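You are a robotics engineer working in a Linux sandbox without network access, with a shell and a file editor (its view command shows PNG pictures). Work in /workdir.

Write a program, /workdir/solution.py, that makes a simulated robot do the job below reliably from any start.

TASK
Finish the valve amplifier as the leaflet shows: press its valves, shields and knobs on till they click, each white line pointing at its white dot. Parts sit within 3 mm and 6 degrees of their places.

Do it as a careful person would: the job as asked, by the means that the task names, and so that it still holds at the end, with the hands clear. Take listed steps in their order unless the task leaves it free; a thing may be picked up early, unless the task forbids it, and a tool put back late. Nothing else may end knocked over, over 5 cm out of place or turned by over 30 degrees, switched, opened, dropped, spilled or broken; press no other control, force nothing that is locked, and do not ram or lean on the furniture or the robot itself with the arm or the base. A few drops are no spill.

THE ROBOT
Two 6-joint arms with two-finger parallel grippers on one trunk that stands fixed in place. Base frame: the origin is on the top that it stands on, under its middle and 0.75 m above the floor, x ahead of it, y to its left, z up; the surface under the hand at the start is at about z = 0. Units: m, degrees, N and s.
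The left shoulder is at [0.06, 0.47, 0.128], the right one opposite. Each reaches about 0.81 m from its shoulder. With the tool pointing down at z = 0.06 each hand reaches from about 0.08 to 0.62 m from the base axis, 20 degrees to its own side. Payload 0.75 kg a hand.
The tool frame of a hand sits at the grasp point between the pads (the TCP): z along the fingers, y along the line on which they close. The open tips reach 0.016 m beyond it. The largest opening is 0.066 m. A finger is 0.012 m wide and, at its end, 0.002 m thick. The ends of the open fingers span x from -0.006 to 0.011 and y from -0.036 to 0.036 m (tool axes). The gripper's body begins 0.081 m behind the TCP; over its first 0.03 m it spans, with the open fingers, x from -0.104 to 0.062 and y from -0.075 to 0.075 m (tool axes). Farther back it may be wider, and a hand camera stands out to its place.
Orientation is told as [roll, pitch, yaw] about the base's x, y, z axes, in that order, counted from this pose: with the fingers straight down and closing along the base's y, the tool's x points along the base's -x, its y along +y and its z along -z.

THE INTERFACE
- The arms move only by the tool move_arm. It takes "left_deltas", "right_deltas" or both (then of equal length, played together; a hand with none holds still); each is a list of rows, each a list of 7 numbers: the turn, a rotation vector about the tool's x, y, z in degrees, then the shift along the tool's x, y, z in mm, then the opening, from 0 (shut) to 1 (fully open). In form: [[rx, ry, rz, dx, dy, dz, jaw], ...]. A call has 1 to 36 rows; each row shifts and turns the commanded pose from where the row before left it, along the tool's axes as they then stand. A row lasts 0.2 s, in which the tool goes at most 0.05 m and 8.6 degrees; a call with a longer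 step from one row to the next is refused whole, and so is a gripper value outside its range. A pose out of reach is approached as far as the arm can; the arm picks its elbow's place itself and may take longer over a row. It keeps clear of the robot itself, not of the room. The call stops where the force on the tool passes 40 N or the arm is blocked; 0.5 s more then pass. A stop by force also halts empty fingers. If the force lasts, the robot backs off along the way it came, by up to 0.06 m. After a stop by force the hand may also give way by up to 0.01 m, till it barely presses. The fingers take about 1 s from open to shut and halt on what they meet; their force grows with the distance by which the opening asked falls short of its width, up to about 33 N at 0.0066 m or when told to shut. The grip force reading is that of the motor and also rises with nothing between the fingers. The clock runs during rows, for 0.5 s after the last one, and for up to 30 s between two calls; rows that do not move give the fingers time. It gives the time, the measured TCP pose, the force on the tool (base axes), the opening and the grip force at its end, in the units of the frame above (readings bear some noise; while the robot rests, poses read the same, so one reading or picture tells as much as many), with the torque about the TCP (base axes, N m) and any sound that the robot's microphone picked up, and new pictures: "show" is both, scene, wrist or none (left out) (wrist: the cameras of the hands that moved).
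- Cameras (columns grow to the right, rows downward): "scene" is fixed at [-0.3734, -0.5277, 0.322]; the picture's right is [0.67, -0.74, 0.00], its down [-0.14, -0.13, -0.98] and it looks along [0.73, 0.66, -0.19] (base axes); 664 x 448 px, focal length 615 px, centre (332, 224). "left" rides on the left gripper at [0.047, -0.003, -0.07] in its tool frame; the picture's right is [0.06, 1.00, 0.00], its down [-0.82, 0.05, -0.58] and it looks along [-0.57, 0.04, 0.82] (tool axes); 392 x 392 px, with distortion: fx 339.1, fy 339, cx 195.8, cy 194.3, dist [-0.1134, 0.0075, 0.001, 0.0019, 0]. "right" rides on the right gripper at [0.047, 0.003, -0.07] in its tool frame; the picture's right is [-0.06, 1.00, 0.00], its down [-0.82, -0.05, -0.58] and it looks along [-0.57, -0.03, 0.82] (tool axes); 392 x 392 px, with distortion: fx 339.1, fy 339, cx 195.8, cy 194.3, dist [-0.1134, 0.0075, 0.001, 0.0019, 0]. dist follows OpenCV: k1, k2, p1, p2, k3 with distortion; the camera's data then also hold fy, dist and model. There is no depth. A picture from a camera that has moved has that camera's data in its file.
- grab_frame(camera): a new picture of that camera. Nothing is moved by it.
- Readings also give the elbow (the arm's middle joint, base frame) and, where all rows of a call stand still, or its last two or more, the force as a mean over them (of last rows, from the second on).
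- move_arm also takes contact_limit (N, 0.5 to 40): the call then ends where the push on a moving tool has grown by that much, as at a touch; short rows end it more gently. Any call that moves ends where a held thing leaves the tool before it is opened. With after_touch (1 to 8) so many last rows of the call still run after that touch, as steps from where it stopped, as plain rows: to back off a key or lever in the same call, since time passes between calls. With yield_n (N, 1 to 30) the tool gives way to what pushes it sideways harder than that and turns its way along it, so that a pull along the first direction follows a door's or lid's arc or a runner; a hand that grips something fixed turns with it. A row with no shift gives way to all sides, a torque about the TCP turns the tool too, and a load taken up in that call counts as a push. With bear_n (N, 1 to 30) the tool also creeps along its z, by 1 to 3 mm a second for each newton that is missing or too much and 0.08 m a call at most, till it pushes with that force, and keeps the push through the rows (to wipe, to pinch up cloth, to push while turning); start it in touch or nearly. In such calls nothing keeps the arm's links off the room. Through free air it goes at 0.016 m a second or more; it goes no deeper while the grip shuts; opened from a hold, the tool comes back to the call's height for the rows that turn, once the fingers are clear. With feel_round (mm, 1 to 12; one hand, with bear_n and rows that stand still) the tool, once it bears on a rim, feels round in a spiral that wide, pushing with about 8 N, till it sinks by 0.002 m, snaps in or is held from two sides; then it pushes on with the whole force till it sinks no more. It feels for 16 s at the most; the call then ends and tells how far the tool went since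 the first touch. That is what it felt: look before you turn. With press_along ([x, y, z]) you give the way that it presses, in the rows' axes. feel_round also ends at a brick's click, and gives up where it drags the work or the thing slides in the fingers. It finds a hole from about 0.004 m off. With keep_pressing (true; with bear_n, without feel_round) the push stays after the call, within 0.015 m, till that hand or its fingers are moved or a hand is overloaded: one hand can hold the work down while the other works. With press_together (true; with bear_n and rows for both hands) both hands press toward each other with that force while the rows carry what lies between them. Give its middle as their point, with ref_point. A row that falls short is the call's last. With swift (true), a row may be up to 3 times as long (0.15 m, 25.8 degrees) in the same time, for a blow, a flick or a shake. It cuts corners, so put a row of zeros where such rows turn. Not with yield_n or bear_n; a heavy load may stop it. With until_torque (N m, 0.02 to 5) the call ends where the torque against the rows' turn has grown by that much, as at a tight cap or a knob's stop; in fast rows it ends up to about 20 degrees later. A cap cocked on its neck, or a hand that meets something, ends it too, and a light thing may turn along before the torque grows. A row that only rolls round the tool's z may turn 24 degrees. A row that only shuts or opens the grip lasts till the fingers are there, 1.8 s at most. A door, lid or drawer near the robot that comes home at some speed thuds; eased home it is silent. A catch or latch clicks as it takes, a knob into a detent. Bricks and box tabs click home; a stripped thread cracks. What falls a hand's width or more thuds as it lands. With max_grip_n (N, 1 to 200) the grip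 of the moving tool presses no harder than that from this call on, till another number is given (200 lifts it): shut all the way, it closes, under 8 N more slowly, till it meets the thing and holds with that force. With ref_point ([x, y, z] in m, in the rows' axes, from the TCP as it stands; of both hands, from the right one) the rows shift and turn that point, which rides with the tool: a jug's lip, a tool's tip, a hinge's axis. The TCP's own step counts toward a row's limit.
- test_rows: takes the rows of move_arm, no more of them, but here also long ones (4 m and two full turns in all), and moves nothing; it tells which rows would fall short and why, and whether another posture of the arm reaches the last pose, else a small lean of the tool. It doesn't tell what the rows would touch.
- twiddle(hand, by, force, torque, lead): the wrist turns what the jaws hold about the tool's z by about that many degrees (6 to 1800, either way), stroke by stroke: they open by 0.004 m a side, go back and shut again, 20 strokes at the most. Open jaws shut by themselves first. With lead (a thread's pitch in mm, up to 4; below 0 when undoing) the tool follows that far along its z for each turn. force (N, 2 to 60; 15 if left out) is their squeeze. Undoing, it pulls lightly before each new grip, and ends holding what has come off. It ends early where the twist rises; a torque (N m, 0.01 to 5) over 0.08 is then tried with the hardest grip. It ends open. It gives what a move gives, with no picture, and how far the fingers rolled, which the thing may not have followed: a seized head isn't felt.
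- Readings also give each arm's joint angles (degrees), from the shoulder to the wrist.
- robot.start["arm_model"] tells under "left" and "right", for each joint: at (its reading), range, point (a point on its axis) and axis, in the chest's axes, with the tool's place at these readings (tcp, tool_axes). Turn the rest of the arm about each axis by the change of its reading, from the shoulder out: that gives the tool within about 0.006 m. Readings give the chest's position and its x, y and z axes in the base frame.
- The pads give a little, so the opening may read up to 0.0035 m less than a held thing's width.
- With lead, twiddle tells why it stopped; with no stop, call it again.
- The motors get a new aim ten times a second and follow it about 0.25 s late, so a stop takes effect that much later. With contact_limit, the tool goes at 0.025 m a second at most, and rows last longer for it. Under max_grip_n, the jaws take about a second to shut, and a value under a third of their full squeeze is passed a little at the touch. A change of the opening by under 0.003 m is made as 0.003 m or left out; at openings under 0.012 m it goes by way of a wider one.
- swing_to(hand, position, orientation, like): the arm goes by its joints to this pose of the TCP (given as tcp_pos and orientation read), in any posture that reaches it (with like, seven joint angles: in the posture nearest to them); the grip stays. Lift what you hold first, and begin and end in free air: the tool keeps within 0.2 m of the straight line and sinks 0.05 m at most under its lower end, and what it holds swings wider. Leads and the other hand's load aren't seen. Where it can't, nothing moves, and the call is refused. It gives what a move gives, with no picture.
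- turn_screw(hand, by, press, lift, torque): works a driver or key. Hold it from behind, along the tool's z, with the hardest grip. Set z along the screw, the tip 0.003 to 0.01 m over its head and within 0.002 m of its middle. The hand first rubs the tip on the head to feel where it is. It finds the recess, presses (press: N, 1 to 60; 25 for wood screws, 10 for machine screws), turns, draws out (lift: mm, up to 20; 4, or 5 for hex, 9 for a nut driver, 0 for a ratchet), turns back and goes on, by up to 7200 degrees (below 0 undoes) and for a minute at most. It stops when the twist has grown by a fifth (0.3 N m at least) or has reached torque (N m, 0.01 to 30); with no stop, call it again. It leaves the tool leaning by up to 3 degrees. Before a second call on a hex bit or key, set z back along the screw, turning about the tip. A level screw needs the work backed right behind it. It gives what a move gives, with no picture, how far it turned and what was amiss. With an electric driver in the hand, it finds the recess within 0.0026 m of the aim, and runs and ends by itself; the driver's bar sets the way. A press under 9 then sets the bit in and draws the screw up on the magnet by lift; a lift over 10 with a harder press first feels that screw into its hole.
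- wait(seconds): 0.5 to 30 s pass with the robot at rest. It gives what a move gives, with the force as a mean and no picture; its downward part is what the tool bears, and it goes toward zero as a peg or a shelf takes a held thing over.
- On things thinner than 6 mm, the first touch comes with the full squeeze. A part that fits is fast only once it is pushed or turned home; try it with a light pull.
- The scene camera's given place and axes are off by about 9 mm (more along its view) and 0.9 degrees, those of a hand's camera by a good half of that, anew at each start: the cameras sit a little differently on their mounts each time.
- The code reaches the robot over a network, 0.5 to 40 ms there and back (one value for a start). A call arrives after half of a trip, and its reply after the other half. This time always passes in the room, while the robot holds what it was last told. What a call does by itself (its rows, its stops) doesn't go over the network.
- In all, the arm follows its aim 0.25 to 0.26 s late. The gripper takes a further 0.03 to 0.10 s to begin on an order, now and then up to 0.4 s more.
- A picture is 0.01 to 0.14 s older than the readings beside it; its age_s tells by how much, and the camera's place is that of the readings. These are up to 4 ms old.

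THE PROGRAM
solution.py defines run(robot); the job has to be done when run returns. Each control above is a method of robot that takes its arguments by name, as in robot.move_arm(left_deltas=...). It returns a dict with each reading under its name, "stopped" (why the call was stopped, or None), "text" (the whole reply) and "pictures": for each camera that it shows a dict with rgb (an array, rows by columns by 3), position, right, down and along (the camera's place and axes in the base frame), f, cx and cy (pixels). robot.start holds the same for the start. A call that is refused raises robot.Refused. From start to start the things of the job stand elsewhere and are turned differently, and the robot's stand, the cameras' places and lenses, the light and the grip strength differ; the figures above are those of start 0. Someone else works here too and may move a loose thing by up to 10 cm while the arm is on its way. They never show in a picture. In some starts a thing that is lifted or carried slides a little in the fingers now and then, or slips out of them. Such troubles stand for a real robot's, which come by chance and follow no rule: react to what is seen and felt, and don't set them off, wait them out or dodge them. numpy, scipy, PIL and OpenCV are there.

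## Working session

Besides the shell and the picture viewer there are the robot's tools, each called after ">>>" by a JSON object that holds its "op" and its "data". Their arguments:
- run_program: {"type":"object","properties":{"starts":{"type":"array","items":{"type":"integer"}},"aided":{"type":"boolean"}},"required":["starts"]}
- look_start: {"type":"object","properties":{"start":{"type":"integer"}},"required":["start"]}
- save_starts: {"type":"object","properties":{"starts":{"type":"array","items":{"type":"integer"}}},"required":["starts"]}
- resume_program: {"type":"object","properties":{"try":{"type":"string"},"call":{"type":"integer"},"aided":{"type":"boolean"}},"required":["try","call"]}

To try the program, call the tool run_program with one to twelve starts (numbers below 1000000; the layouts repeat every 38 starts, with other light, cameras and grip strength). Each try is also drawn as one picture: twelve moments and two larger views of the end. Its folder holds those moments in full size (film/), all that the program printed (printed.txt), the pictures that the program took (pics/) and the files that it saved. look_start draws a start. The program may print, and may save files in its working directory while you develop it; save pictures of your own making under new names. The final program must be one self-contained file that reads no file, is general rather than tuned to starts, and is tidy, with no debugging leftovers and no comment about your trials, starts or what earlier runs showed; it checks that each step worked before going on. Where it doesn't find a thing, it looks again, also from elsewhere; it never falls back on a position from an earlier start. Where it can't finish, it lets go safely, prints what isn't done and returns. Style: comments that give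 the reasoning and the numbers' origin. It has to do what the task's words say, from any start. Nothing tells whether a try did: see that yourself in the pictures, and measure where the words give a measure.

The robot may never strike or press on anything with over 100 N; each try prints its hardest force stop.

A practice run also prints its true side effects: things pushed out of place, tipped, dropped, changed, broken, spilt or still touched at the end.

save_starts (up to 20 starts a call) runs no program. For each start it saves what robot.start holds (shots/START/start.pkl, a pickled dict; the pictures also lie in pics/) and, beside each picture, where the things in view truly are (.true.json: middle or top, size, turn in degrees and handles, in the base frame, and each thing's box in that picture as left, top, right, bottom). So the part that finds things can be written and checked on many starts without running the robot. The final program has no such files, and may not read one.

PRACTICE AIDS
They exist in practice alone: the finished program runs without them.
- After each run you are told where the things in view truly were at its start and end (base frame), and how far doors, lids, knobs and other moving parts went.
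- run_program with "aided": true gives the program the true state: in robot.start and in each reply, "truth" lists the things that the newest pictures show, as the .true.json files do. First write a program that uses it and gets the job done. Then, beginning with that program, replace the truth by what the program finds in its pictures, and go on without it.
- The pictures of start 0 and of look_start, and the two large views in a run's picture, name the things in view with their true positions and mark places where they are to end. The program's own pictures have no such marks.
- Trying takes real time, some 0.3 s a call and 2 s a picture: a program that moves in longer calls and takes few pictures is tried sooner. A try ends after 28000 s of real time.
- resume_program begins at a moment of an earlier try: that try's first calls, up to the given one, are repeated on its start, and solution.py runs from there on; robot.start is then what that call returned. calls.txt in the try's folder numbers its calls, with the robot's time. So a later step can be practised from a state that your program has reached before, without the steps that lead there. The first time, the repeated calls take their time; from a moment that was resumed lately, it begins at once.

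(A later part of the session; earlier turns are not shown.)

```bash
cd /workdir; cat src/b_view.py src/c_world.py
```

```text
# --------------------------------------------------------------------------- pictures

class View:
    """A hand camera's picture with the pose that it was taken from."""

    def __init__(self, arm, q, picture, width):
        self.arm, self.q, self.width = arm, q, width
        self.rgb = np.asarray(picture["rgb"], np.float32)
        self.size = np.array(self.rgb.shape[1::-1])
        self.focal = np.array([picture["f"], picture.get("fy", picture["f"])])
        self.centre = np.array([picture["cx"], picture["cy"]])
        self.dist = np.asarray(picture.get("dist", np.zeros(5)), float)
        self.place()

    def place(self):
        self.tool = self.arm.tool(self.q)
        self.camera = self.tool @ self.arm.mount()

    def project(self, points, camera=None):
        """Pixels of points; those behind the camera or far outside its field get (-99, -99)."""
        P = (camera or self.camera).local(points)
        depth = np.maximum(P[..., 2], 1e-4)
        x, y = P[..., 0] / depth, P[..., 1] / depth
        k1, k2, p1, p2, k3 = self.dist
        r2 = x * x + y * y
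        radial = 1 + r2 * (k1 + r2 * (k2 + r2 * k3))
        uv = np.stack([x * radial + 2 * p1 * x * y + p2 * (r2 + 2 * x * x),
                       y * radial + 2 * p2 * x * y + p1 * (r2 + 2 * y * y)], -1)
        return np.where((r2 < 1.5)[..., None], uv * self.focal + self.centre, -99.0)

    def inside(self, uv, border=2):
        return np.all((uv >= border) & (uv <= self.size - 1 - border), axis=-1)

    def pixel_size(self, point):
        return max(self.camera.local(point)[2], 0.03) / self.focal[0]


def sample(image, uv):
    """Bilinear values of an image at pixels of any array shape."""
    flat = uv.reshape(-1, 2).astype(np.float32)
    grid = np.zeros((len(flat) // 1024 + 1, 1024, 2), np.float32)
    grid.reshape(-1, 2)[:len(flat)] = flat
    values = cv2.remap(image, grid, None, cv2.INTER_LINEAR, borderMode=cv2.BORDER_REPLICATE)
    return values.reshape(-1, *image.shape[2:])[:len(flat)].reshape(uv.shape[:-1] + image.shape[2:])


def square(count, step):
    """A centred square grid of points in the plane z = 0."""
    line = (np.arange(count) - (count - 1) / 2) * step
    return np.stack([*np.meshgrid(line, line), np.zeros((count, count))], -1)


def vertex(before, at, after):
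    """Where the parabola through three equally spaced values peaks, from the middle one."""
    return np.clip((before - after) / np.minimum(2 * (before - 2 * at + after), -1e-9), -1, 1)


def aimed(arm, eye, target, roll):
    """The tool pose that puts the camera at `eye`, facing `target`, its picture's right toward `roll`."""
    return Pose(axes_from(target - eye, heading(roll)), eye) @ arm.mount().inv()


# --------------------------------------------------------------------------- the amplifier

# The amplifier's frame lies on the table under its middle: x along the sockets, from GAIN to VOLUME,
# y toward the transformers. Its measures were triangulated from hand camera pictures.
DECK, SOCKET_TOP = 50.7 * MM, 64.5 * MM
SOCKETS = np.array([[-75, -2], [-25, -2], [26, -2], [75, -2]]) * MM
SHAFTS = np.array([[-62, -60], [0, -60], [62, -60]]) * MM
SOCKET_DOT, SHAFT_DOT = heading(-90 * DEG), heading(-135 * DEG)
PATCH_STEP = 0.4 * MM


def drawn(half, shape):
    """A smooth-edged template of a shape(x, y), given in mm."""
    count = int(2 * half * MM / PATCH_STEP)
    x, y, _ = np.moveaxis(square(4 * count, PATCH_STEP / 4) / MM, -1, 0)
    return cv2.resize(shape(x, y).astype(np.float32), (count, count), interpolation=cv2.INTER_AREA)


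def socket_face(x, y):
    face = (np.hypot(x, y) < 15.5) & (np.hypot(x, y) > 4.2) & ~((np.abs(x) < 1.3) & (np.abs(y + 2.8) < 2.8))
    for pin in (np.arange(8) + 0.5) * 45 * DEG:
        face &= np.hypot(x - 8.7 * np.sin(pin), y - 8.7 * np.cos(pin)) > 1.4
    return face


def deck_marks():
    """(place, template) of the 4 socket faces, the 7 white dots and the 30 dial ticks."""
    dot = drawn(4.8, lambda x, y: np.hypot(x, y) < 3)
    marks = [(np.r_[xy, SOCKET_TOP], drawn(11.2, socket_face)) for xy in SOCKETS]
    marks += [(np.r_[xy, DECK] + 24 * MM * SOCKET_DOT, dot) for xy in SOCKETS]
    marks += [(np.r_[xy, DECK] + 18 * MM * SHAFT_DOT, dot) for xy in SHAFTS]
    for angle in np.arange(-45, 199, 27) * DEG:
        c, s, _ = heading(angle)
        tick = drawn(3.6, lambda x, y: (np.abs(x * c + y * s) < 2) & (np.abs(y * c - x * s) < 0.5))
        marks += [(np.r_[xy, DECK] + 16.26 * MM * heading(angle), tick) for xy in SHAFTS]
    return marks


MARKS = deck_marks()


def match_marks(view, amp, marks, reach):
    """Looks for deck marks within `reach` of where they should be. Gives their places and pixels.
    Correlation is normalised, so that glare on the deck does no harm."""
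    red = np.ascontiguousarray(view.rgb[..., 0])
    places, pixels = [], []
    for place, template in marks:
        if not view.inside(view.project(amp @ place), 5):
            continue
        grid = square(len(template) + 2 * int(reach / PATCH_STEP), PATCH_STEP)
        patch = sample(red, view.project(amp @ (place + grid)))
        blur = 0.9 * view.pixel_size(amp @ place) / PATCH_STEP
        template = cv2.GaussianBlur(template, (0, 0), blur, borderType=cv2.BORDER_REPLICATE)
        score = cv2.matchTemplate(patch, template, cv2.TM_CCOEFF_NORMED)
        row, column = np.unravel_index(score.argmax(), score.shape)
        if score.max() > 0.7 and 0 < min(row, column) and max(row, column) < len(score) - 1:
            peak = np.array([column + vertex(*score[row, column - 1:column + 2]),
                             row + vertex(*score[row - 1:row + 2, column])])
            places.append(place)
            pixels.append(view.project(amp @ (place + np.r_[(peak - (len(score) - 1) / 2) * PATCH_STEP, 0])))
    return np.reshape(places, (-1, 3)), np.reshape(pixels, (-1, 2))


def track_amp(view, amp, doubt):
    """Refines the amplifier's pose in one view, from coarse marks to fine ones. `doubt` is how far the
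    given pose may be off. Gives the pose, and the marks that agree with it."""
    step = np.zeros(6)
    spread = np.repeat([doubt / 0.25, doubt], 3)
    stages = [(22 * MM, MARKS[:4], 6), (8 * MM, MARKS[:11], 2), (3 * MM, MARKS, 0.7), (1.6 * MM, MARKS, 0.4)]
    for reach, marks, noise in stages:
        if reach > 3 * doubt and reach > 3 * MM:
            continue
        places, pixels = match_marks(view, amp.nudged(step), marks, reach)
        if len(places):
            step = least_squares(lambda s: np.r_[(view.project(amp.nudged(s) @ places) - pixels).ravel() / noise,
                                                 s / spread], step, loss="cauchy", x_scale=0.01).x
    amp = amp.nudged(step)
    good = np.linalg.norm(view.project(amp @ places) - pixels, axis=1) < 1.2
    return amp, places[good], pixels[good]


def search_amp(view):
    """Finds the amplifier anywhere in a view, by its row of four pale sockets on blue."""
    step, middle = 2 * MM, np.array([0.3, 0.05, SOCKET_TOP])
    uv = view.project(middle + square(320, step))
    colour = sample(view.rgb, uv) * view.inside(uv)[..., None]
    pale = np.log(colour[..., 0] + 20)
    guesses = []
    grid = square(100, step)
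    for yaw in np.arange(0, 360, 4) * DEG:
        x, y, _ = np.moveaxis(grid @ turn(UP * yaw), -1, 0)
        discs = np.min([np.hypot(x - sx, y - sy) for sx, sy in SOCKETS], axis=0) < 15.5 * MM
        around = (np.abs(x) < 98 * MM) & (np.abs(y) < 24 * MM) & ~discs
        score = cv2.filter2D(pale, -1, (discs / discs.sum() - around / around.sum()).astype(np.float32))
        row, column = np.unravel_index(score.argmax(), score.shape)
        guesses.append((score.max(), *(middle[:2] + (np.array([column, row]) - 159.5) * step), yaw))
    found = [track_amp(view, flat_pose(*guess[1:]), 10 * MM) for guess in sorted(guesses, reverse=True)[:6]]
    amp, places, _ = max(found, key=lambda result: len(result[1]))
    return amp if len(places) >= 14 else None


def calibrate(arms, amp, sightings):
    """Fits the arms' errors and the amplifier's place to sightings (view, amplifier's pose as the camera
    saw it). Gives the amplifier's pose and each sighting's miss."""
    # Expected sizes of the errors, from the robot's description.
    spread = np.repeat([2 * DEG, 4 * MM, 1.5 * MM, 0.3 * DEG, 0.5 * DEG, 5 * MM], [6, 2, 1, 2, 3, 3])

    def misses(x):
        errors, wanted, out = dict(zip(arms, x[3:].reshape(len(arms), -1))), flat_pose(*x[:3]), []
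        for view, seen in sightings:
            mine = errors[view.arm]
            got = view.arm.links(view.q, mine)[2] @ view.arm.mount(mine) @ seen
            # A turn counts as the shift that it makes at 0.2 m, about the distance of view.
            out.append(np.r_[turn_of(got.R @ wanted.R.T) * 0.2, got @ (UP * DECK) - wanted @ (UP * DECK)])
        return np.array(out)

    def cost(x):
        miss = misses(x).ravel() / (0.3 * MM)
        return np.r_[miss / (1 + (miss / 2) ** 2) ** 0.25, (x[3:].reshape(len(arms), -1) / spread).ravel()]

    first = np.r_[amp.p[:2], yaw_of(amp), np.ravel([arm.errors for arm in arms])]
    x = least_squares(cost, first, x_scale=0.01).x
    for arm, errors in zip(arms, x[3:].reshape(len(arms), -1)):
        arm.errors = errors
    for view, _ in sightings:
        view.place()
    return flat_pose(*x[:3]), np.linalg.norm(misses(x), axis=1)


# --------------------------------------------------------------------------- the things on the table

def outside_by(*excess):
    """The signed distance to a box, from how far a point exceeds it along each axis."""
    return np.sqrt(sum(np.maximum(over, 0) ** 2 for over in excess)) + np.minimum(np.max(excess, 0), 0)


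class Box:
    """A box between two corners, given in mm in some frame."""

    def __init__(self, frame, low, high):
        self.pose, self.half = frame @ Pose(p=np.add(low, high) / 2 * MM), np.subtract(high, low) / 2 * MM

    def distance(self, points):
        return outside_by(*np.moveaxis(np.abs(self.pose.local(points)) - self.half, -1, 0))

    def depth(self, origin, rays):
        """How far along each ray the box is met; infinite where it is missed."""
        ends = [(side * self.half - self.pose.local(origin)) / (rays @ self.pose.R + 1e-12) for side in (-1, 1)]
        near, far = np.minimum(*ends).max(-1), np.maximum(*ends).min(-1)
        return np.where((near < far) & (near > 0), near, np.inf)


class Stack:
    """Cylinders (from height, to height, radius), given in mm, round the z axis of some frame."""

    def __init__(self, frame, cylinders):
        self.pose, self.cylinders = frame, np.array(cylinders) * MM

    def distance(self, points):
        x, y, z = np.moveaxis(self.pose.local(points), -1, 0)
        out = np.sqrt(x * x + y * y)
        return np.min([outside_by(out - r, np.maximum(low - z, z - high)) for low, high, r in self.cylinders], axis=0)


class Scene:
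    """What is known to stand on the table. Until the survey has shown better, everything low and
    everything far ahead counts as taken."""

    def __init__(self, arms):
        self.robot = [Stack(Pose(), [(0, 600, 80)])]
        self.robot += [Stack(flat_pose(*arm.shoulder[:2], 0), [(0, 20, 105), (0, 160, 65)]) for arm in arms]
        self.clutter = [Box(Pose(), (-900, -900, 0), (900, 900, 125)), Box(Pose(), (460, -900, 0), (900, 900, 300))]
        self.amp = self.valve_board = self.knob_board = self.leaflet = None
        self.parts = []

    def boxes(self):
        """The amplifier's case and transformers, and the two boards."""
        boxes = []
        if self.amp:
            boxes += [Box(self.amp, (-100, -90, 0), (100, 90, 50))]
            boxes += [Box(self.amp, (x - 5.5, -92, 0), (x + 5.5, 92, 52)) for x in (-105.5, 105.5)]
            boxes += [Box(self.amp, (x - 33, 42, 0), (x + 33, 83, 102)) for x in (-52, 52)]
        if self.valve_board:
            boxes += [Box(self.valve_board, (-62.5, -72.5, 0), (62.5, 72.5, 8)),
                      Box(self.valve_board, (-56, -65.5, 0), (56, 65.5, 23))]
        if self.knob_board:
            boxes += [Box(self.knob_board, (-65, -80, 0), (65, 80, 8))]
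        if self.leaflet:
            boxes += [Box(self.leaflet @ Pose(turn(EX * -30 * DEG), (0, -98 * MM, 0)), (-210, 0, 0), (210, 150, 306))]
        return boxes

    def solids(self, without=None):
        return self.robot + self.clutter + self.boxes() + [part.solid() for part in self.parts if part is not without]


def room(solids, points):
    """The distance of each point from the table and from the nearest solid."""
    middle = points.reshape(-1, 3).mean(0)
    reach = np.linalg.norm(points - middle, axis=-1).max() + 60 * MM
    least = points[..., 2]
    for solid in solids:
        if solid.distance(middle) < reach:
            least = np.minimum(least, solid.distance(points))
    return least


# --------------------------------------------------------------------------- keeping clear

# A finger's cross-section as the other hand's camera shows it, in mm and tool axes: z, least and
# greatest x, and how far its inner and outer faces lie outside half the opening.
FINGER = np.array([(-70, -21, 19, 6.5, 28), (-48, -28, 28, 5, 28), (-38, -25, 21, 4.5, 26.5),
                   (-20, -18, 16, 3, 18.5), (0, -9, 12, 1, 9), (16, -3, 8, 0, 2.5)]) * MM
# Balls (x, y, z, radius) round the rail, the two cameras and the wrist.
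HAND_BALLS = np.array([(x, y, -87, 20) for x in (-10, 12) for y in range(-60, 61, 20)]
                      + [(47, 0, -80, 16), (-48, 0, -116, 30), (-74, 0, -118, 32), (-98, 0, -112, 32),
                         (-8, 0, -128, 42), (-8, 0, -164, 46), (-8, 0, -200, 46)]) * MM
LINK_RADIUS = 42 * MM
TRANSIT_ROOM = 15 * MM


def finger_skin():
    """Points on the finger that lies toward +y, at no opening; denser toward the tip."""
    points = []
    for z in np.array([16, 13, 9, 4, -2, -9, -17, -26, -37, -48, -60]) * MM:
        least, most, inner, outer = (np.interp(z, FINGER[:, 0], column) for column in FINGER[:, 1:].T)
        points += [(x, y, z) for x in np.linspace(least, most, 3 + int((most - least) / (11 * MM)))
                   for y in (inner, outer)]
        points += [(x, (inner + outer) / 2, z) for x in (least, most) if z < 0]
    return np.array(points)


FINGER_SKIN = finger_skin()


def fingers(opening):
    one = FINGER_SKIN + EY * opening / 2
    return np.vstack([one, one * [1, -1, 1]])


def hand_balls(opening, load=np.zeros((0, 4))):
    """The whole hand with its load as balls in the tool frame; the fingers' have no radius."""
    return np.vstack([np.c_[fingers(opening), np.zeros(2 * len(FINGER_SKIN))], HAND_BALLS, load])


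def along(a, b, count):
    return a + np.linspace(0, 1, count)[:, None] * (b - a)


def arm_room(solids, arm, q, balls):
    """The least room that the hand and forearm have in a posture, also from the arm's own links."""
    elbow, wrist, tool = arm.links(q, arm.errors)
    links = np.vstack([along(arm.shoulder, elbow, 7), along(elbow, wrist, 7)[1:]])
    front = tool @ HAND_BALLS[:-3, :3]
    own = np.linalg.norm(front[:, None] - links[:-1], axis=-1).min(1) - HAND_BALLS[:-3, 3] - 0.6 * LINK_RADIUS
    points, radii = np.vstack([tool @ balls[:, :3], links[6:]]), np.r_[balls[:, 3], [LINK_RADIUS] * 7]
    return min((room(solids, points) - radii).min(), own.min())


def find_route(solids, arm, start, goal, balls, rng):
    """Postures that lead from one to another in free air: straight if that is clear, else by way of
    raised ones. None if there is no such way."""
    ends = [arm_room(solids, arm, q, balls) for q in (start, goal)]
    tips = [arm.tool(q).p for q in (start, goal)]

    def clear(a, b):
        for q in along(a, b, 2 + int(np.abs(b - a).max() / (3 * DEG)))[1:]:
            # Near an end that is itself close to something, the room needed grows with the distance gone.
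            gone = np.linalg.norm(arm.tool(q).p - tips, axis=1)
            if arm_room(solids, arm, q, balls) < min(TRANSIT_ROOM, *(ends + 0.1 * gone - 2 * MM)):
                return False
        return True

    def raised(q, spread):
        pose = arm.tool(q).nudged(np.r_[rng.normal(0, 8 * spread, 3), rng.normal([0, 0, 2 * spread], spread)])
        return arm.solve(pose)

    if clear(start, goal):
        return [goal]
    for attempt in range(300):
        spread = 15 * MM + 0.15 * MM * attempt
        vias = [raised(q, spread) for q in ([(start + goal) / 2], [start, goal], [start], [goal])[attempt % 4]]
        if all(arm.reach(arm.tool(q)) is not None for q in vias):
            if all(clear(a, b) for a, b in zip([start] + vias, vias + [goal])):
                return vias + [goal]
    return None


def viewpoints(solids, arm, start, target, distances, slants, merit, rng):
    """Yields postures that show a target from the given range of distances and of angles off the
    vertical, best first by merit(direction to the eye, posture) less the joints' travel."""
    found = []
    for _ in range(500):
        slant = rng.uniform(*slants) * DEG
        direction = np.sin(slant) * heading(rng.uniform(0, 7)) + np.cos(slant) * UP
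        eye = target + direction * rng.uniform(*distances)
        q = arm.reach(aimed(arm, eye, target, rng.uniform(0, 7)), 3 * DEG)
        if q is not None and abs(q[3]) < 115 * DEG:
            found.append((0.06 * np.abs(q - start).max() - merit(direction, q), len(found), q, eye))
    balls = hand_balls(FULL_OPENING)
    for _, _, q, eye in sorted(found):
        if arm_room(solids, arm, q, balls) > TRANSIT_ROOM:
            yield q, eye
```

```bash
cd /workdir; cat src/d_find.py
```

```text
# --------------------------------------------------------------------------- finding things by their outlines

FLAT_SIZE, FLAT_FOCAL = 432, 340.0
RED, BLACK, GLINT = range(3)
LOGC, FLOOR, CLIP = 20, 0.015, -0.3


def ramp(x, low, high):
    return np.clip((x - low) / (high - low), 0, 1)


def blur(image, pixels):
    return cv2.GaussianBlur(image, (0, 0), pixels)


def slopes(image):
    return [cv2.Scharr(image, -1, *order, scale=1 / 32) for order in ((1, 0), (0, 1))]


class Evidence:
    """What a view says of outlines, in a picture without distortion. `edges` holds their direction at twice
    its angle, with a strength relative to the surroundings so that light and shade count alike, and the
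    depth of whatever known thing bars the sight. `cues` holds how red, black and glinting it is."""

    def __init__(self, view, screens):
        self.view, self.camera = view, view.camera
        rays = square(FLAT_SIZE, 1 / FLAT_FOCAL) + UP
        uv = view.project(rays, Pose())
        flat = cv2.remap(view.rgb, uv.astype(np.float32), None, cv2.INTER_CUBIC, borderMode=cv2.BORDER_REPLICATE)
        self.picture = np.log(np.maximum(flat, 0) + LOGC)
        smooth = blur(self.picture, 0.7)
        gx, gy = slopes(smooth)
        (gxx, gxy), (_, gyy) = slopes(gx), slopes(gy)
        # With the curvature added, a thin line answers in its middle, as a step does.
        xx, yy, xy = gx * gx + gxx * gxx + gxy * gxy, gy * gy + gyy * gyy + gxy * gxy, gx * gy + gxy * (gxx + gyy)
        power, lines = (xx + yy).mean(-1), np.dstack([(xx - yy).mean(-1), 2 * xy.mean(-1)])
        scale = 0.5 * power + blur(power, 3) + FLOOR ** 2

        depth = np.full((FLAT_SIZE // 2,) * 2, 9.0)
        for screen in screens:
            depth = np.minimum(depth, screen.depth(self.camera.p, rays[::2, ::2] @ self.camera.R.T))
        depth = cv2.resize(depth, (FLAT_SIZE,) * 2, interpolation=cv2.INTER_NEAREST) * view.inside(uv, 3)
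        for sign in (1, -1):
            corners = np.array([[(x, sign * (view.width / 2 + y), z) for x in (least, most) for y in (inner, outer)]
                                for z, least, most, inner, outer in FINGER[2:]])
            for piece in zip(corners, corners[1:]):
                hull = cv2.convexHull(self.pixels(view.tool @ np.vstack(piece)).astype(np.int32))
                cv2.fillConvexPoly(depth, hull, 0)
                cv2.polylines(depth, [hull], True, 0, 8)
        self.edges = np.dstack([lines / scale[..., None], depth]).astype(np.float32)

        # Pins, mica and the chrome cap glint: they have strong edges in more than one direction.
        glint = np.sqrt(np.maximum(blur(power, 4) - np.linalg.norm(blur(lines, 4), axis=-1), 0) / 2)
        light = smooth.max(-1)
        self.cues = np.dstack([ramp(smooth[..., 0] - smooth[..., 1], 0.35, 0.7),
                               ramp(np.percentile(light[depth > 0], 70) - light, 0.3, 0.8),
                               ramp(glint, 0.025, 0.065), depth]).astype(np.float32)

    def pixels(self, points):
        P = self.camera.local(points)
        return P[..., :2] / np.maximum(P[..., 2:], 1e-3) * FLAT_FOCAL + (FLAT_SIZE - 1) / 2

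    def shows(self, points):
        uv, depth = self.pixels(points), self.camera.local(points)[..., 2]
        return (np.abs(uv - FLAT_SIZE / 2).max(-1) < FLAT_SIZE / 2) & (sample(self.edges, uv)[..., 2] > np.abs(depth))

    def widened(self, pixels, others=()):
        """Edges and cues spread out, for poses that are still some pixels off, and without what other parts
        account for."""
        edges, cues = self.edges.copy(), self.cues.copy()
        free = np.ones(edges.shape[:2], np.uint8)
        for part in others:
            if self.camera.local(part.pose.p)[2] > part.kind.length:
                cv2.fillConvexPoly(free, cv2.convexHull(self.pixels(part.pose @ part.kind.skin).astype(np.int32)), 0)
        if others:
            free = cv2.erode(free, None)[..., None]
            edges, cues = edges * free, cues * free
        cues[..., :3] = blur(cues[..., :3], max(pixels, 1))
        if pixels > 0.5:
            lines = blur(edges[..., :2], pixels) * np.float32(np.hypot(1, pixels / 1.1))
            edges[..., :2] = lines / np.maximum(np.hypot(lines[..., :1], lines[..., 1:]), 1)
        return edges, cues


def pieces(corners, length=4.5):
    """Cuts a line through corners (mm) into pieces of about a length."""
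    corners = np.asarray(corners, float)
    runs = [along(a, b, 2 + int(np.linalg.norm(b - a) / length)) for a, b in zip(corners, corners[1:])]
    return np.vstack([np.stack([run[:-1], run[1:]], 1) for run in runs])


def ring(x, y, z, radius):
    angles = np.linspace(0, 2 * np.pi, 1 + 2 * max(4, int(0.7 * radius)))
    return pieces(np.c_[x + radius * np.cos(angles), y + radius * np.sin(angles), z + 0 * angles], 99)


class Shape:
    """An outline that can be laid over pictures. Its pose is a middle and a direction: for the things that
    lie flat on the table that of their x axis. `strength` is how well each piece shows as a rule."""

    free, spots = np.array([1, 1, 0]), ()

    def __init__(self, lines, strength=0.7):
        self.lines, self.strength = lines * MM, np.full(len(lines), strength, np.float32)
        self.lever = np.linalg.norm(self.lines, axis=-1).mean()
        # The pieces' weights for each 5 degrees of the eye's elevation.
        self.weights = np.tile(self.strength, (37, 1))

    def frames(self, directions, to_eye):
        up = np.broadcast_to(UP, directions.shape)
        return np.stack([directions, np.cross(up, directions), up], -1)

    def score(self, camera, maps, middles, directions, stride):
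        """For each pose: the length of outline, in pixels, that a view bears out less half of what it should,
        and the length that it can see. Rough poses are tried with every few pieces, and more leniently."""
        to_eye = unit(camera.p - middles)
        frames = self.frames(directions, to_eye)
        elevation = np.arcsin(np.sum(frames[..., 2] * to_eye, -1).clip(-1, 1)) / DEG
        placed = np.concatenate([camera.R.T @ frames, camera.local(middles)[..., None]], -1).astype(np.float32)

        def project(points):
            x, y, z = placed.transpose(1, 0, 2) @ np.c_[points, np.ones(len(points))].T.astype(np.float32)
            z = np.maximum(z, 10 * MM)
            return x / z * FLAT_FOCAL + (FLAT_SIZE - 1) / 2, y / z * FLAT_FOCAL + (FLAT_SIZE - 1) / 2, z

        (u0, v0, z), (u1, v1, _) = project(self.lines[::stride, 0]), project(self.lines[::stride, 1])
        du, dv = u1 - u0, v1 - v0
        found = cv2.remap(maps[0], (u0 + u1) / 2, (v0 + v1) / 2, cv2.INTER_LINEAR)
        length = np.sqrt(du * du + dv * dv) + 1e-6
        edge = (found[..., 0] * (dv * dv - du * du) - 2 * found[..., 1] * du * dv) / (length * length)
        weight = self.weights[np.round(elevation / 5).astype(int) + 18, ::stride] * length * (found[..., 2] > z - 5 * MM)
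        gain = stride * np.sum(weight * (np.maximum(edge, CLIP) - self.strength[::stride] / (1 + stride)), 1)
        seen = stride * weight.sum(1)
        if len(self.spots):
            cue, worth, steepest = self.spots[:, 3:].T
            u, v, z = project(self.spots[:, :3])
            found = cv2.remap(maps[1], u, v, cv2.INTER_LINEAR)
            weight = worth * MM * FLAT_FOCAL / z * (found[..., 3] > z - 5 * MM) * (elevation[:, None] < steepest)
            gain += np.sum(weight * (found[:, np.arange(len(cue)), cue.astype(int)] - 0.55), 1)
            seen += np.abs(weight).sum(1)
        return gain, seen


class Turned(Shape):
    """A solid of revolution, given in mm from its foot; its direction is that of its axis, and its x faces
    the eye. Frusta (height, radius, height, radius) hide what lies behind them. Flanks are frusta with a
    strength, rims are (height, radius, strength), and spots are (x, y, height, cue, worth in mm of outline,
    greatest elevation from which it shows)."""

    free = np.ones(3)

    def __init__(self, name, wanted, body, frusta, flanks, rims, spots=()):
        self.name, self.wanted, length = name, wanted, body[-1][1]
        self.body = np.array(body) - [length / 2, length / 2, 0]
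        self.skin = np.vstack([ring(0, 0, h, r)[:, 0] for low, high, r in self.body
                               for h in np.linspace(low, high, 2 + int((high - low) / 10))]) * MM
        groups = [(pieces([(0, sign * r0, h0), (0, sign * r1, h1)]), strength)
                  for h0, r0, h1, r1, strength in flanks for sign in (1, -1)]
        groups += [(ring(0, 0, h, r), strength) for h, r, strength in rims]
        lines = np.vstack([group for group, _ in groups])
        super().__init__(lines - UP * length / 2, np.concatenate([[strength] * len(group) for group, strength in groups]))
        self.length, self.radius = length * MM, max(rim[1] for rim in rims) * MM
        self.spots = np.array([(x * MM, y * MM, (h - length / 2) * MM, *rest) for x, y, h, *rest in spots])
        _, slope, rise = unit(lines[:, 1] - lines[:, 0]).T
        for weights, elevation in zip(self.weights, np.arange(-90, 91, 5) * DEG):
            sight = np.array([np.cos(elevation), 0, np.sin(elevation)])
            x, y, z = np.moveaxis(lines[:, :1] + np.arange(1, length)[:, None] * sight, -1, 0)
            for h0, r0, h1, r1 in frusta:
                inside = (z > h0 + 0.5) & (z < h1 - 0.5) & (np.hypot(x, y) < np.interp(z, (h0, h1), (r0, r1)) - 0.7)
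                weights[inside.any(1)] = 0
            # A cone's flank is its outline only when seen from the side.
            weights[(rise > 0.1) & (np.abs(slope * sight[2]) > 0.3)] = 0

    def frames(self, directions, to_eye):
        across = unit(np.cross(directions, to_eye))
        return np.stack([np.cross(across, directions), across, directions], -1)


def total_score(shape, evidences, maps, middles, directions, stride=1):
    gain, seen = np.zeros((2, len(middles)))
    for evidence, picture in zip(evidences, maps):
        x, y, z = evidence.camera.local(middles).T
        near = np.flatnonzero(np.maximum(np.abs(x), np.abs(y)) < 0.6 * z + 1.5 * shape.lever)
        for chunk in np.array_split(near, len(near) // 1000 + 1) if len(near) else []:
            more = shape.score(evidence.camera, picture, middles[chunk], directions[chunk], stride)
            gain[chunk] += more[0]
            seen[chunk] += more[1]
    return gain, seen


def distinct(gain, middles, directions, lever, apart, count):
    """The indices of the best poses that are not the same pose over again."""
    keys, kept = np.c_[middles, directions * lever], []
    left = np.argsort(-gain)[:200 * count]
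    while len(left) and len(kept) < count:
        kept.append(left[0])
        left = left[np.linalg.norm(keys[left] - keys[left[0]], axis=1) > apart]
    return kept


def fit(shape, evidences, middles, directions, doubt, rng, count=300, others=()):
    """Climbs from rough poses, each within `doubt` of the truth if it is the right one, by random steps on
    ever sharper edges, and drops the poorer ones on the way. Gives (gain, seen, middle, direction), best first."""
    while True:
        maps = [e.widened(0.55 * doubt * FLAT_FOCAL / max(e.camera.p[2] - middles[0, 2], 0.08), others) for e in evidences]
        stride = 3 if doubt > 3 * MM else 2 if doubt > 1.5 * MM else 1
        gain, seen = total_score(shape, evidences, maps, middles, directions, stride)
        kept = distinct(gain, middles, directions, shape.lever, 1.5 * doubt + 2 * MM, count)
        middles, directions, each = middles[kept], directions[kept], np.arange(len(kept))
        if doubt < 0.2 * MM:
            return list(zip(gain[kept], seen[kept], middles, directions))
        tries = int(np.clip(1500 / len(kept), 16, 150))
        for size in doubt * np.array([0.6, 0.45, 0.3]):
            steps = rng.normal(0, size, (2, len(kept), tries, 3)) * shape.free
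            steps[:, :, 0] = 0
            moved, turned = middles[:, None] + steps[0], unit(directions[:, None] + steps[1] / shape.lever)
            gain, _ = total_score(shape, evidences, maps, moved.reshape(-1, 3), turned.reshape(-1, 3), stride)
            best = gain.reshape(len(kept), tries).argmax(1)
            middles, directions = moved[each, best], turned[each, best]
        doubt, count = doubt / 2, max(count // 2, min(count, 12))


def oblong(x, y, z):
    return pieces([(-x, -y, z), (x, -y, z), (x, y, z), (-x, y, z), (-x, -y, z)])


def leaflet_lines():
    """The leaflet's edge and the frames of its pictures, as (across, up the sheet); it leans back by 30 degrees."""
    lines = [[(-210, 7), (210, 7), (210, 305), (-210, 305), (-210, 7)], [(-201, 145), (201, 145)],
             [(-201, 13), (201, 13), (201, 275), (-201, 275), (-201, 13)], [(-100.5, 13), (-100.5, 275)]]
    return np.vstack([pieces([(u, w / 2 - 98, w * 0.866) for u, w in line], 12) for line in lines])


FOAM_TOP = 23 * MM
HOLES = np.array([(x, y) for x in (-31, 31) for y in (-35, 35)]) * MM
VALVE_BOARD = Shape(np.vstack([oblong(56, 65.5, 23), oblong(62.5, 72.5, 8)] + [ring(*hole / MM, 23, 5.5) for hole in HOLES]))
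KNOB_BOARD = Shape(oblong(65, 80, 8))
LEAFLET = Shape(leaflet_lines(), 0.5)


def valve_shape(name, length, base, glass, mica, colour, worth):
    socle, cone = (13, 14.5, base, 14.5), (length - 8.8, glass - 1.2, length - 0.3, 3.3)
    frusta = [(0, 4, 13, 4), socle, (mica, 5, length - 20, 5), (length - 16, glass - 2.5, *cone[:2]), cone]
    flanks = [(*socle, 0.8), (2, 9.4, 11, 9.4, 0.5), (2, 3.5, 11, 3.5, 0.5), (base + 2, glass, length - 10, glass, 0.4),
              (*cone, 0.3)]
    rims = [(13, 14.2, 0.5), (base, 14.4, 0.45), (mica, glass - 1.6, 0.6), (length - 20.4, glass - 2, 0.45),
            (length - 16, glass - 1.2, 0.4), (*cone[:2], 0.35), (*cone[2:], 0.35)]
    spots = [(0, 0, length - 13, GLINT, 25, 91), (0, 0, 7, GLINT, 25, 30), (0, 0, mica - 2, GLINT, 12, 50)]
    spots += [(x, y, (13 + base) / 2, colour, worth, 68) for x, y in ((14, 0), (11, -9), (11, 9))]
    body = [(0, 13, 4), (13, base, 14.7), (base, length - 8, glass), (length - 8, length - 4, 8), (length - 4, length, 4)]
    return Turned(name, 2, body, frusta, flanks, rims, spots)


SHORT, TALL = valve_shape("short valve", 69, 30, 13.3, 37.9, RED, 18), valve_shape("tall valve", 95, 33.5, 14.3, 41.7, BLACK, 3)
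SHIELD = Turned("shield", 2, [(0, 76, 18.2)], [(0, 18, 76, 18)], [(2, 18, 74, 18, 0.85)], [(0, 18, 0.7), (75.6, 17.2, 0.7), (76, 8.7, 0.6)])
KNOB = Turned("knob", 3, [(0, 2.6, 11.5), (2.6, 18, 10.2)], [(0, 11.8, 2.6, 11.8), (0, 10.3, 17.5, 10.3)], [(0, 11.9, 2.6, 11.9, 0.7), (4, 10.4, 17, 10.4, 0.8),
               (5, 2.5, 16, 2.5, 0.35), (5, 6.5, 16, 6.5, 0.35)],
                    [(0.3, 11.8, 0.7), (17.5, 10.3, 0.6)], [(0, 0, 9, BLACK, 12, 91), (0, -6, 9, BLACK, 10, 91), (0, 6, 9, BLACK, 10, 91)])


def find_flat(shape, evidences, low, high, yaws, rng):
    """The best pose of a thing that lies flat somewhere between two corners, and how well it fits."""
    count = int(np.prod(np.subtract(high, low)) * np.ptp(yaws) * shape.lever / (7 * MM) ** 3)
    middles = np.c_[rng.uniform(low, high, (count, 2)), np.zeros(count)]
    gain, seen, middle, direction = fit(shape, evidences, middles, heading(rng.uniform(*yaws, count)), 6 * MM, rng, 60)[0]
    return Pose(axes_from(UP, direction), middle), gain / max(seen, 500)


def resting_poses(shape, evidences, scene, low, high, rng):
    """Random poses in which a part might lie, stand or lean between two corners. Its first spot is put
    only where the views agree on that spot's cue."""
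    ahead = shape.spots[0, 2] if len(shape.spots) else 0
    low, high = np.r_[low, 6 * MM], np.r_[high, shape.length / 2 + ahead + 13 * MM]
    places = rng.uniform(low, high, (int(np.prod(high - low) / (4.5 * MM) ** 3), 3))
    if len(shape.spots):
        cue, shown = np.zeros((2, len(places)))
        for evidence in evidences:
            shows = evidence.shows(places)
            cue += shows * sample(evidence.widened(3, scene.parts)[1], evidence.pixels(places))[:, int(shape.spots[0, 3])]
            shown += shows
        places = places[np.argsort((0.5 - cue) / (shown + 1))[:3000]]
    places = places[room(scene.solids(), places) > 0.5 * shape.radius]
    count = 150000 if len(shape.spots) else 400000
    mode = rng.choice(3, count, p=[0.5, 0.1, 0.4])
    rise = np.choose(mode, [rng.normal(0, 0.06, count), rng.choice([1, 1, -1], count), rng.uniform(-0.4, 1, count)])
    level = np.sqrt(1 - rise ** 2)
    directions = heading(rng.uniform(0, 2 * np.pi, count)) * level[:, None] + rise[:, None] * UP
    middles = rng.choice(places, count) + rng.normal(0, 1.5 * MM, (count, 3)) - ahead * directions
    lowest = middles[:, 2] - np.abs(rise) * shape.length / 2 - level * shape.radius
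    kept = (lowest > -8 * MM) & (lowest < 13 * MM)
    return middles[kept], directions[kept]


class Part:
    """A loose or fitted part. Its pose lies at its middle, z along its axis and, once `lined`, x toward its
    white line."""

    def __init__(self, kind, middle, axis):
        self.kind, self.pose, self.lined = kind, Pose(axes_from(axis, EX), middle), False

    def solid(self):
        return Stack(self.pose, self.kind.body)

    def upright(self):
        return self.pose.R[2, 2] > np.cos(12 * DEG)

    def rests(self, scene):
        """Whether it touches something without being inside it. A spigot may be in a hole."""
        gaps = room(scene.solids(self), self.pose @ self.kind.skin)
        return gaps.min() < 4 * MM and gaps[np.hypot(*self.kind.skin[:, :2].T) > 5 * MM].min() > -5 * MM


def find_line(kind, pose, evidences, others=()):
    """Looks all round a part for its white line, which unlike a highlight stays put from view to view.
    Gives the line's angle about the pose's z, how many views saw it, and how clearly."""
    angles = np.arange(0, 360, 1.0) * DEG
    axes = pose.R @ turns(UP, angles)
    points, normals = (np.einsum("aij,kj->aki", axes, kind.stripe[:, k]) for k in (0, 1))
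    across = axes[:, None, :, 1] * MM
    total, views = np.zeros((2, len(angles)))
    for evidence in evidences:
        places = pose.p + points
        sight = unit(evidence.camera.p - places)
        facing = np.sum(sight * normals, -1)
        found = sample(evidence.widened(0, others)[0], evidence.pixels(places))
        shows = (facing > 0.2) & (found[..., 2] > evidence.camera.local(places)[..., 2] - 3 * MM)
        shows &= np.abs(np.sum(sight * across / MM, -1)) < 0.85
        white = evidence.picture[..., 1:].mean(-1)
        left, *middle, right = (sample(white, evidence.pixels(places + across * y)) for y in kind.stripe_width * np.array([-1.1, -0.3, 0, 0.3, 1.1]))
        contrast = np.tanh((np.mean(middle, 0) - (left + right) / 2 - 0.3 * np.abs(left - right)) / 1.2)
        weight = np.minimum(shows.sum(1) / 3, 1)
        total += weight * (contrast * shows).sum(1) / np.maximum(shows.sum(1), 1)
        views += weight
    clarity = total / (views + 1)
    best = clarity.argmax()
    near = np.arange(best - 8, best + 9)
    peak = np.maximum(clarity[near % 360] - 0.6 * clarity[best], 1e-9)
    rival = np.roll(clarity, -best)[25:-25].max()
    return peak @ near / peak.sum() * DEG, views[best], clarity[best], rival


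def find_parts(kinds, evidences, scene, low, high, rng):
    """Adds missing parts to the scene, the surest first, since each then accounts for what it covers."""
    def missing():
        return [kind for kind in kinds if sum(part.kind is kind for part in scene.parts) < kind.wanted]

    while missing():
        known, pool = len(scene.parts), []
        for kind in missing():
            poses = resting_poses(kind, evidences, scene, low, high, rng)
            pool += [Part(kind, *found[2:]) for found in fit(kind, evidences, *poses, 5 * MM, rng, 400, scene.parts)]
        bar = 0
        while True:
            maps = [evidence.widened(0, scene.parts) for evidence in evidences]
            pool = [part for part in pool if part.kind in missing()]
            scores = [(*np.ravel(total_score(part.kind, evidences, maps, part.pose.p[None], part.pose.R[None, :, 2])), part)
                      for part in pool if part.rests(scene)]
            gain, seen, part = max(scores, key=lambda score: score[0], default=(0, 1, None))
            if gain < max(40, 0.04 * seen):
                break
            part.score = gain, gain / seen, len(scene.parts) - known
            scene.parts.append(part)
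        if len(scene.parts) == known:
            break
    return missing()


for kind, base in ((SHORT, 30), (TALL, 33.5)):
    kind.stripe = np.array([[(14.6 * MM, 0, h * MM - kind.length / 2), EX] for h in np.linspace(15, base - 2, 5)])
    kind.stripe_width = 3.3
KNOB.stripe = np.array([[(r * MM, 0, 9 * MM), UP] for r in (4, 5.5, 7, 8.5, 9.3)] + [[(10.4 * MM, 0, h * MM), EX] for h in (-3, 1, 5)])
KNOB.stripe_width = 2.4
```

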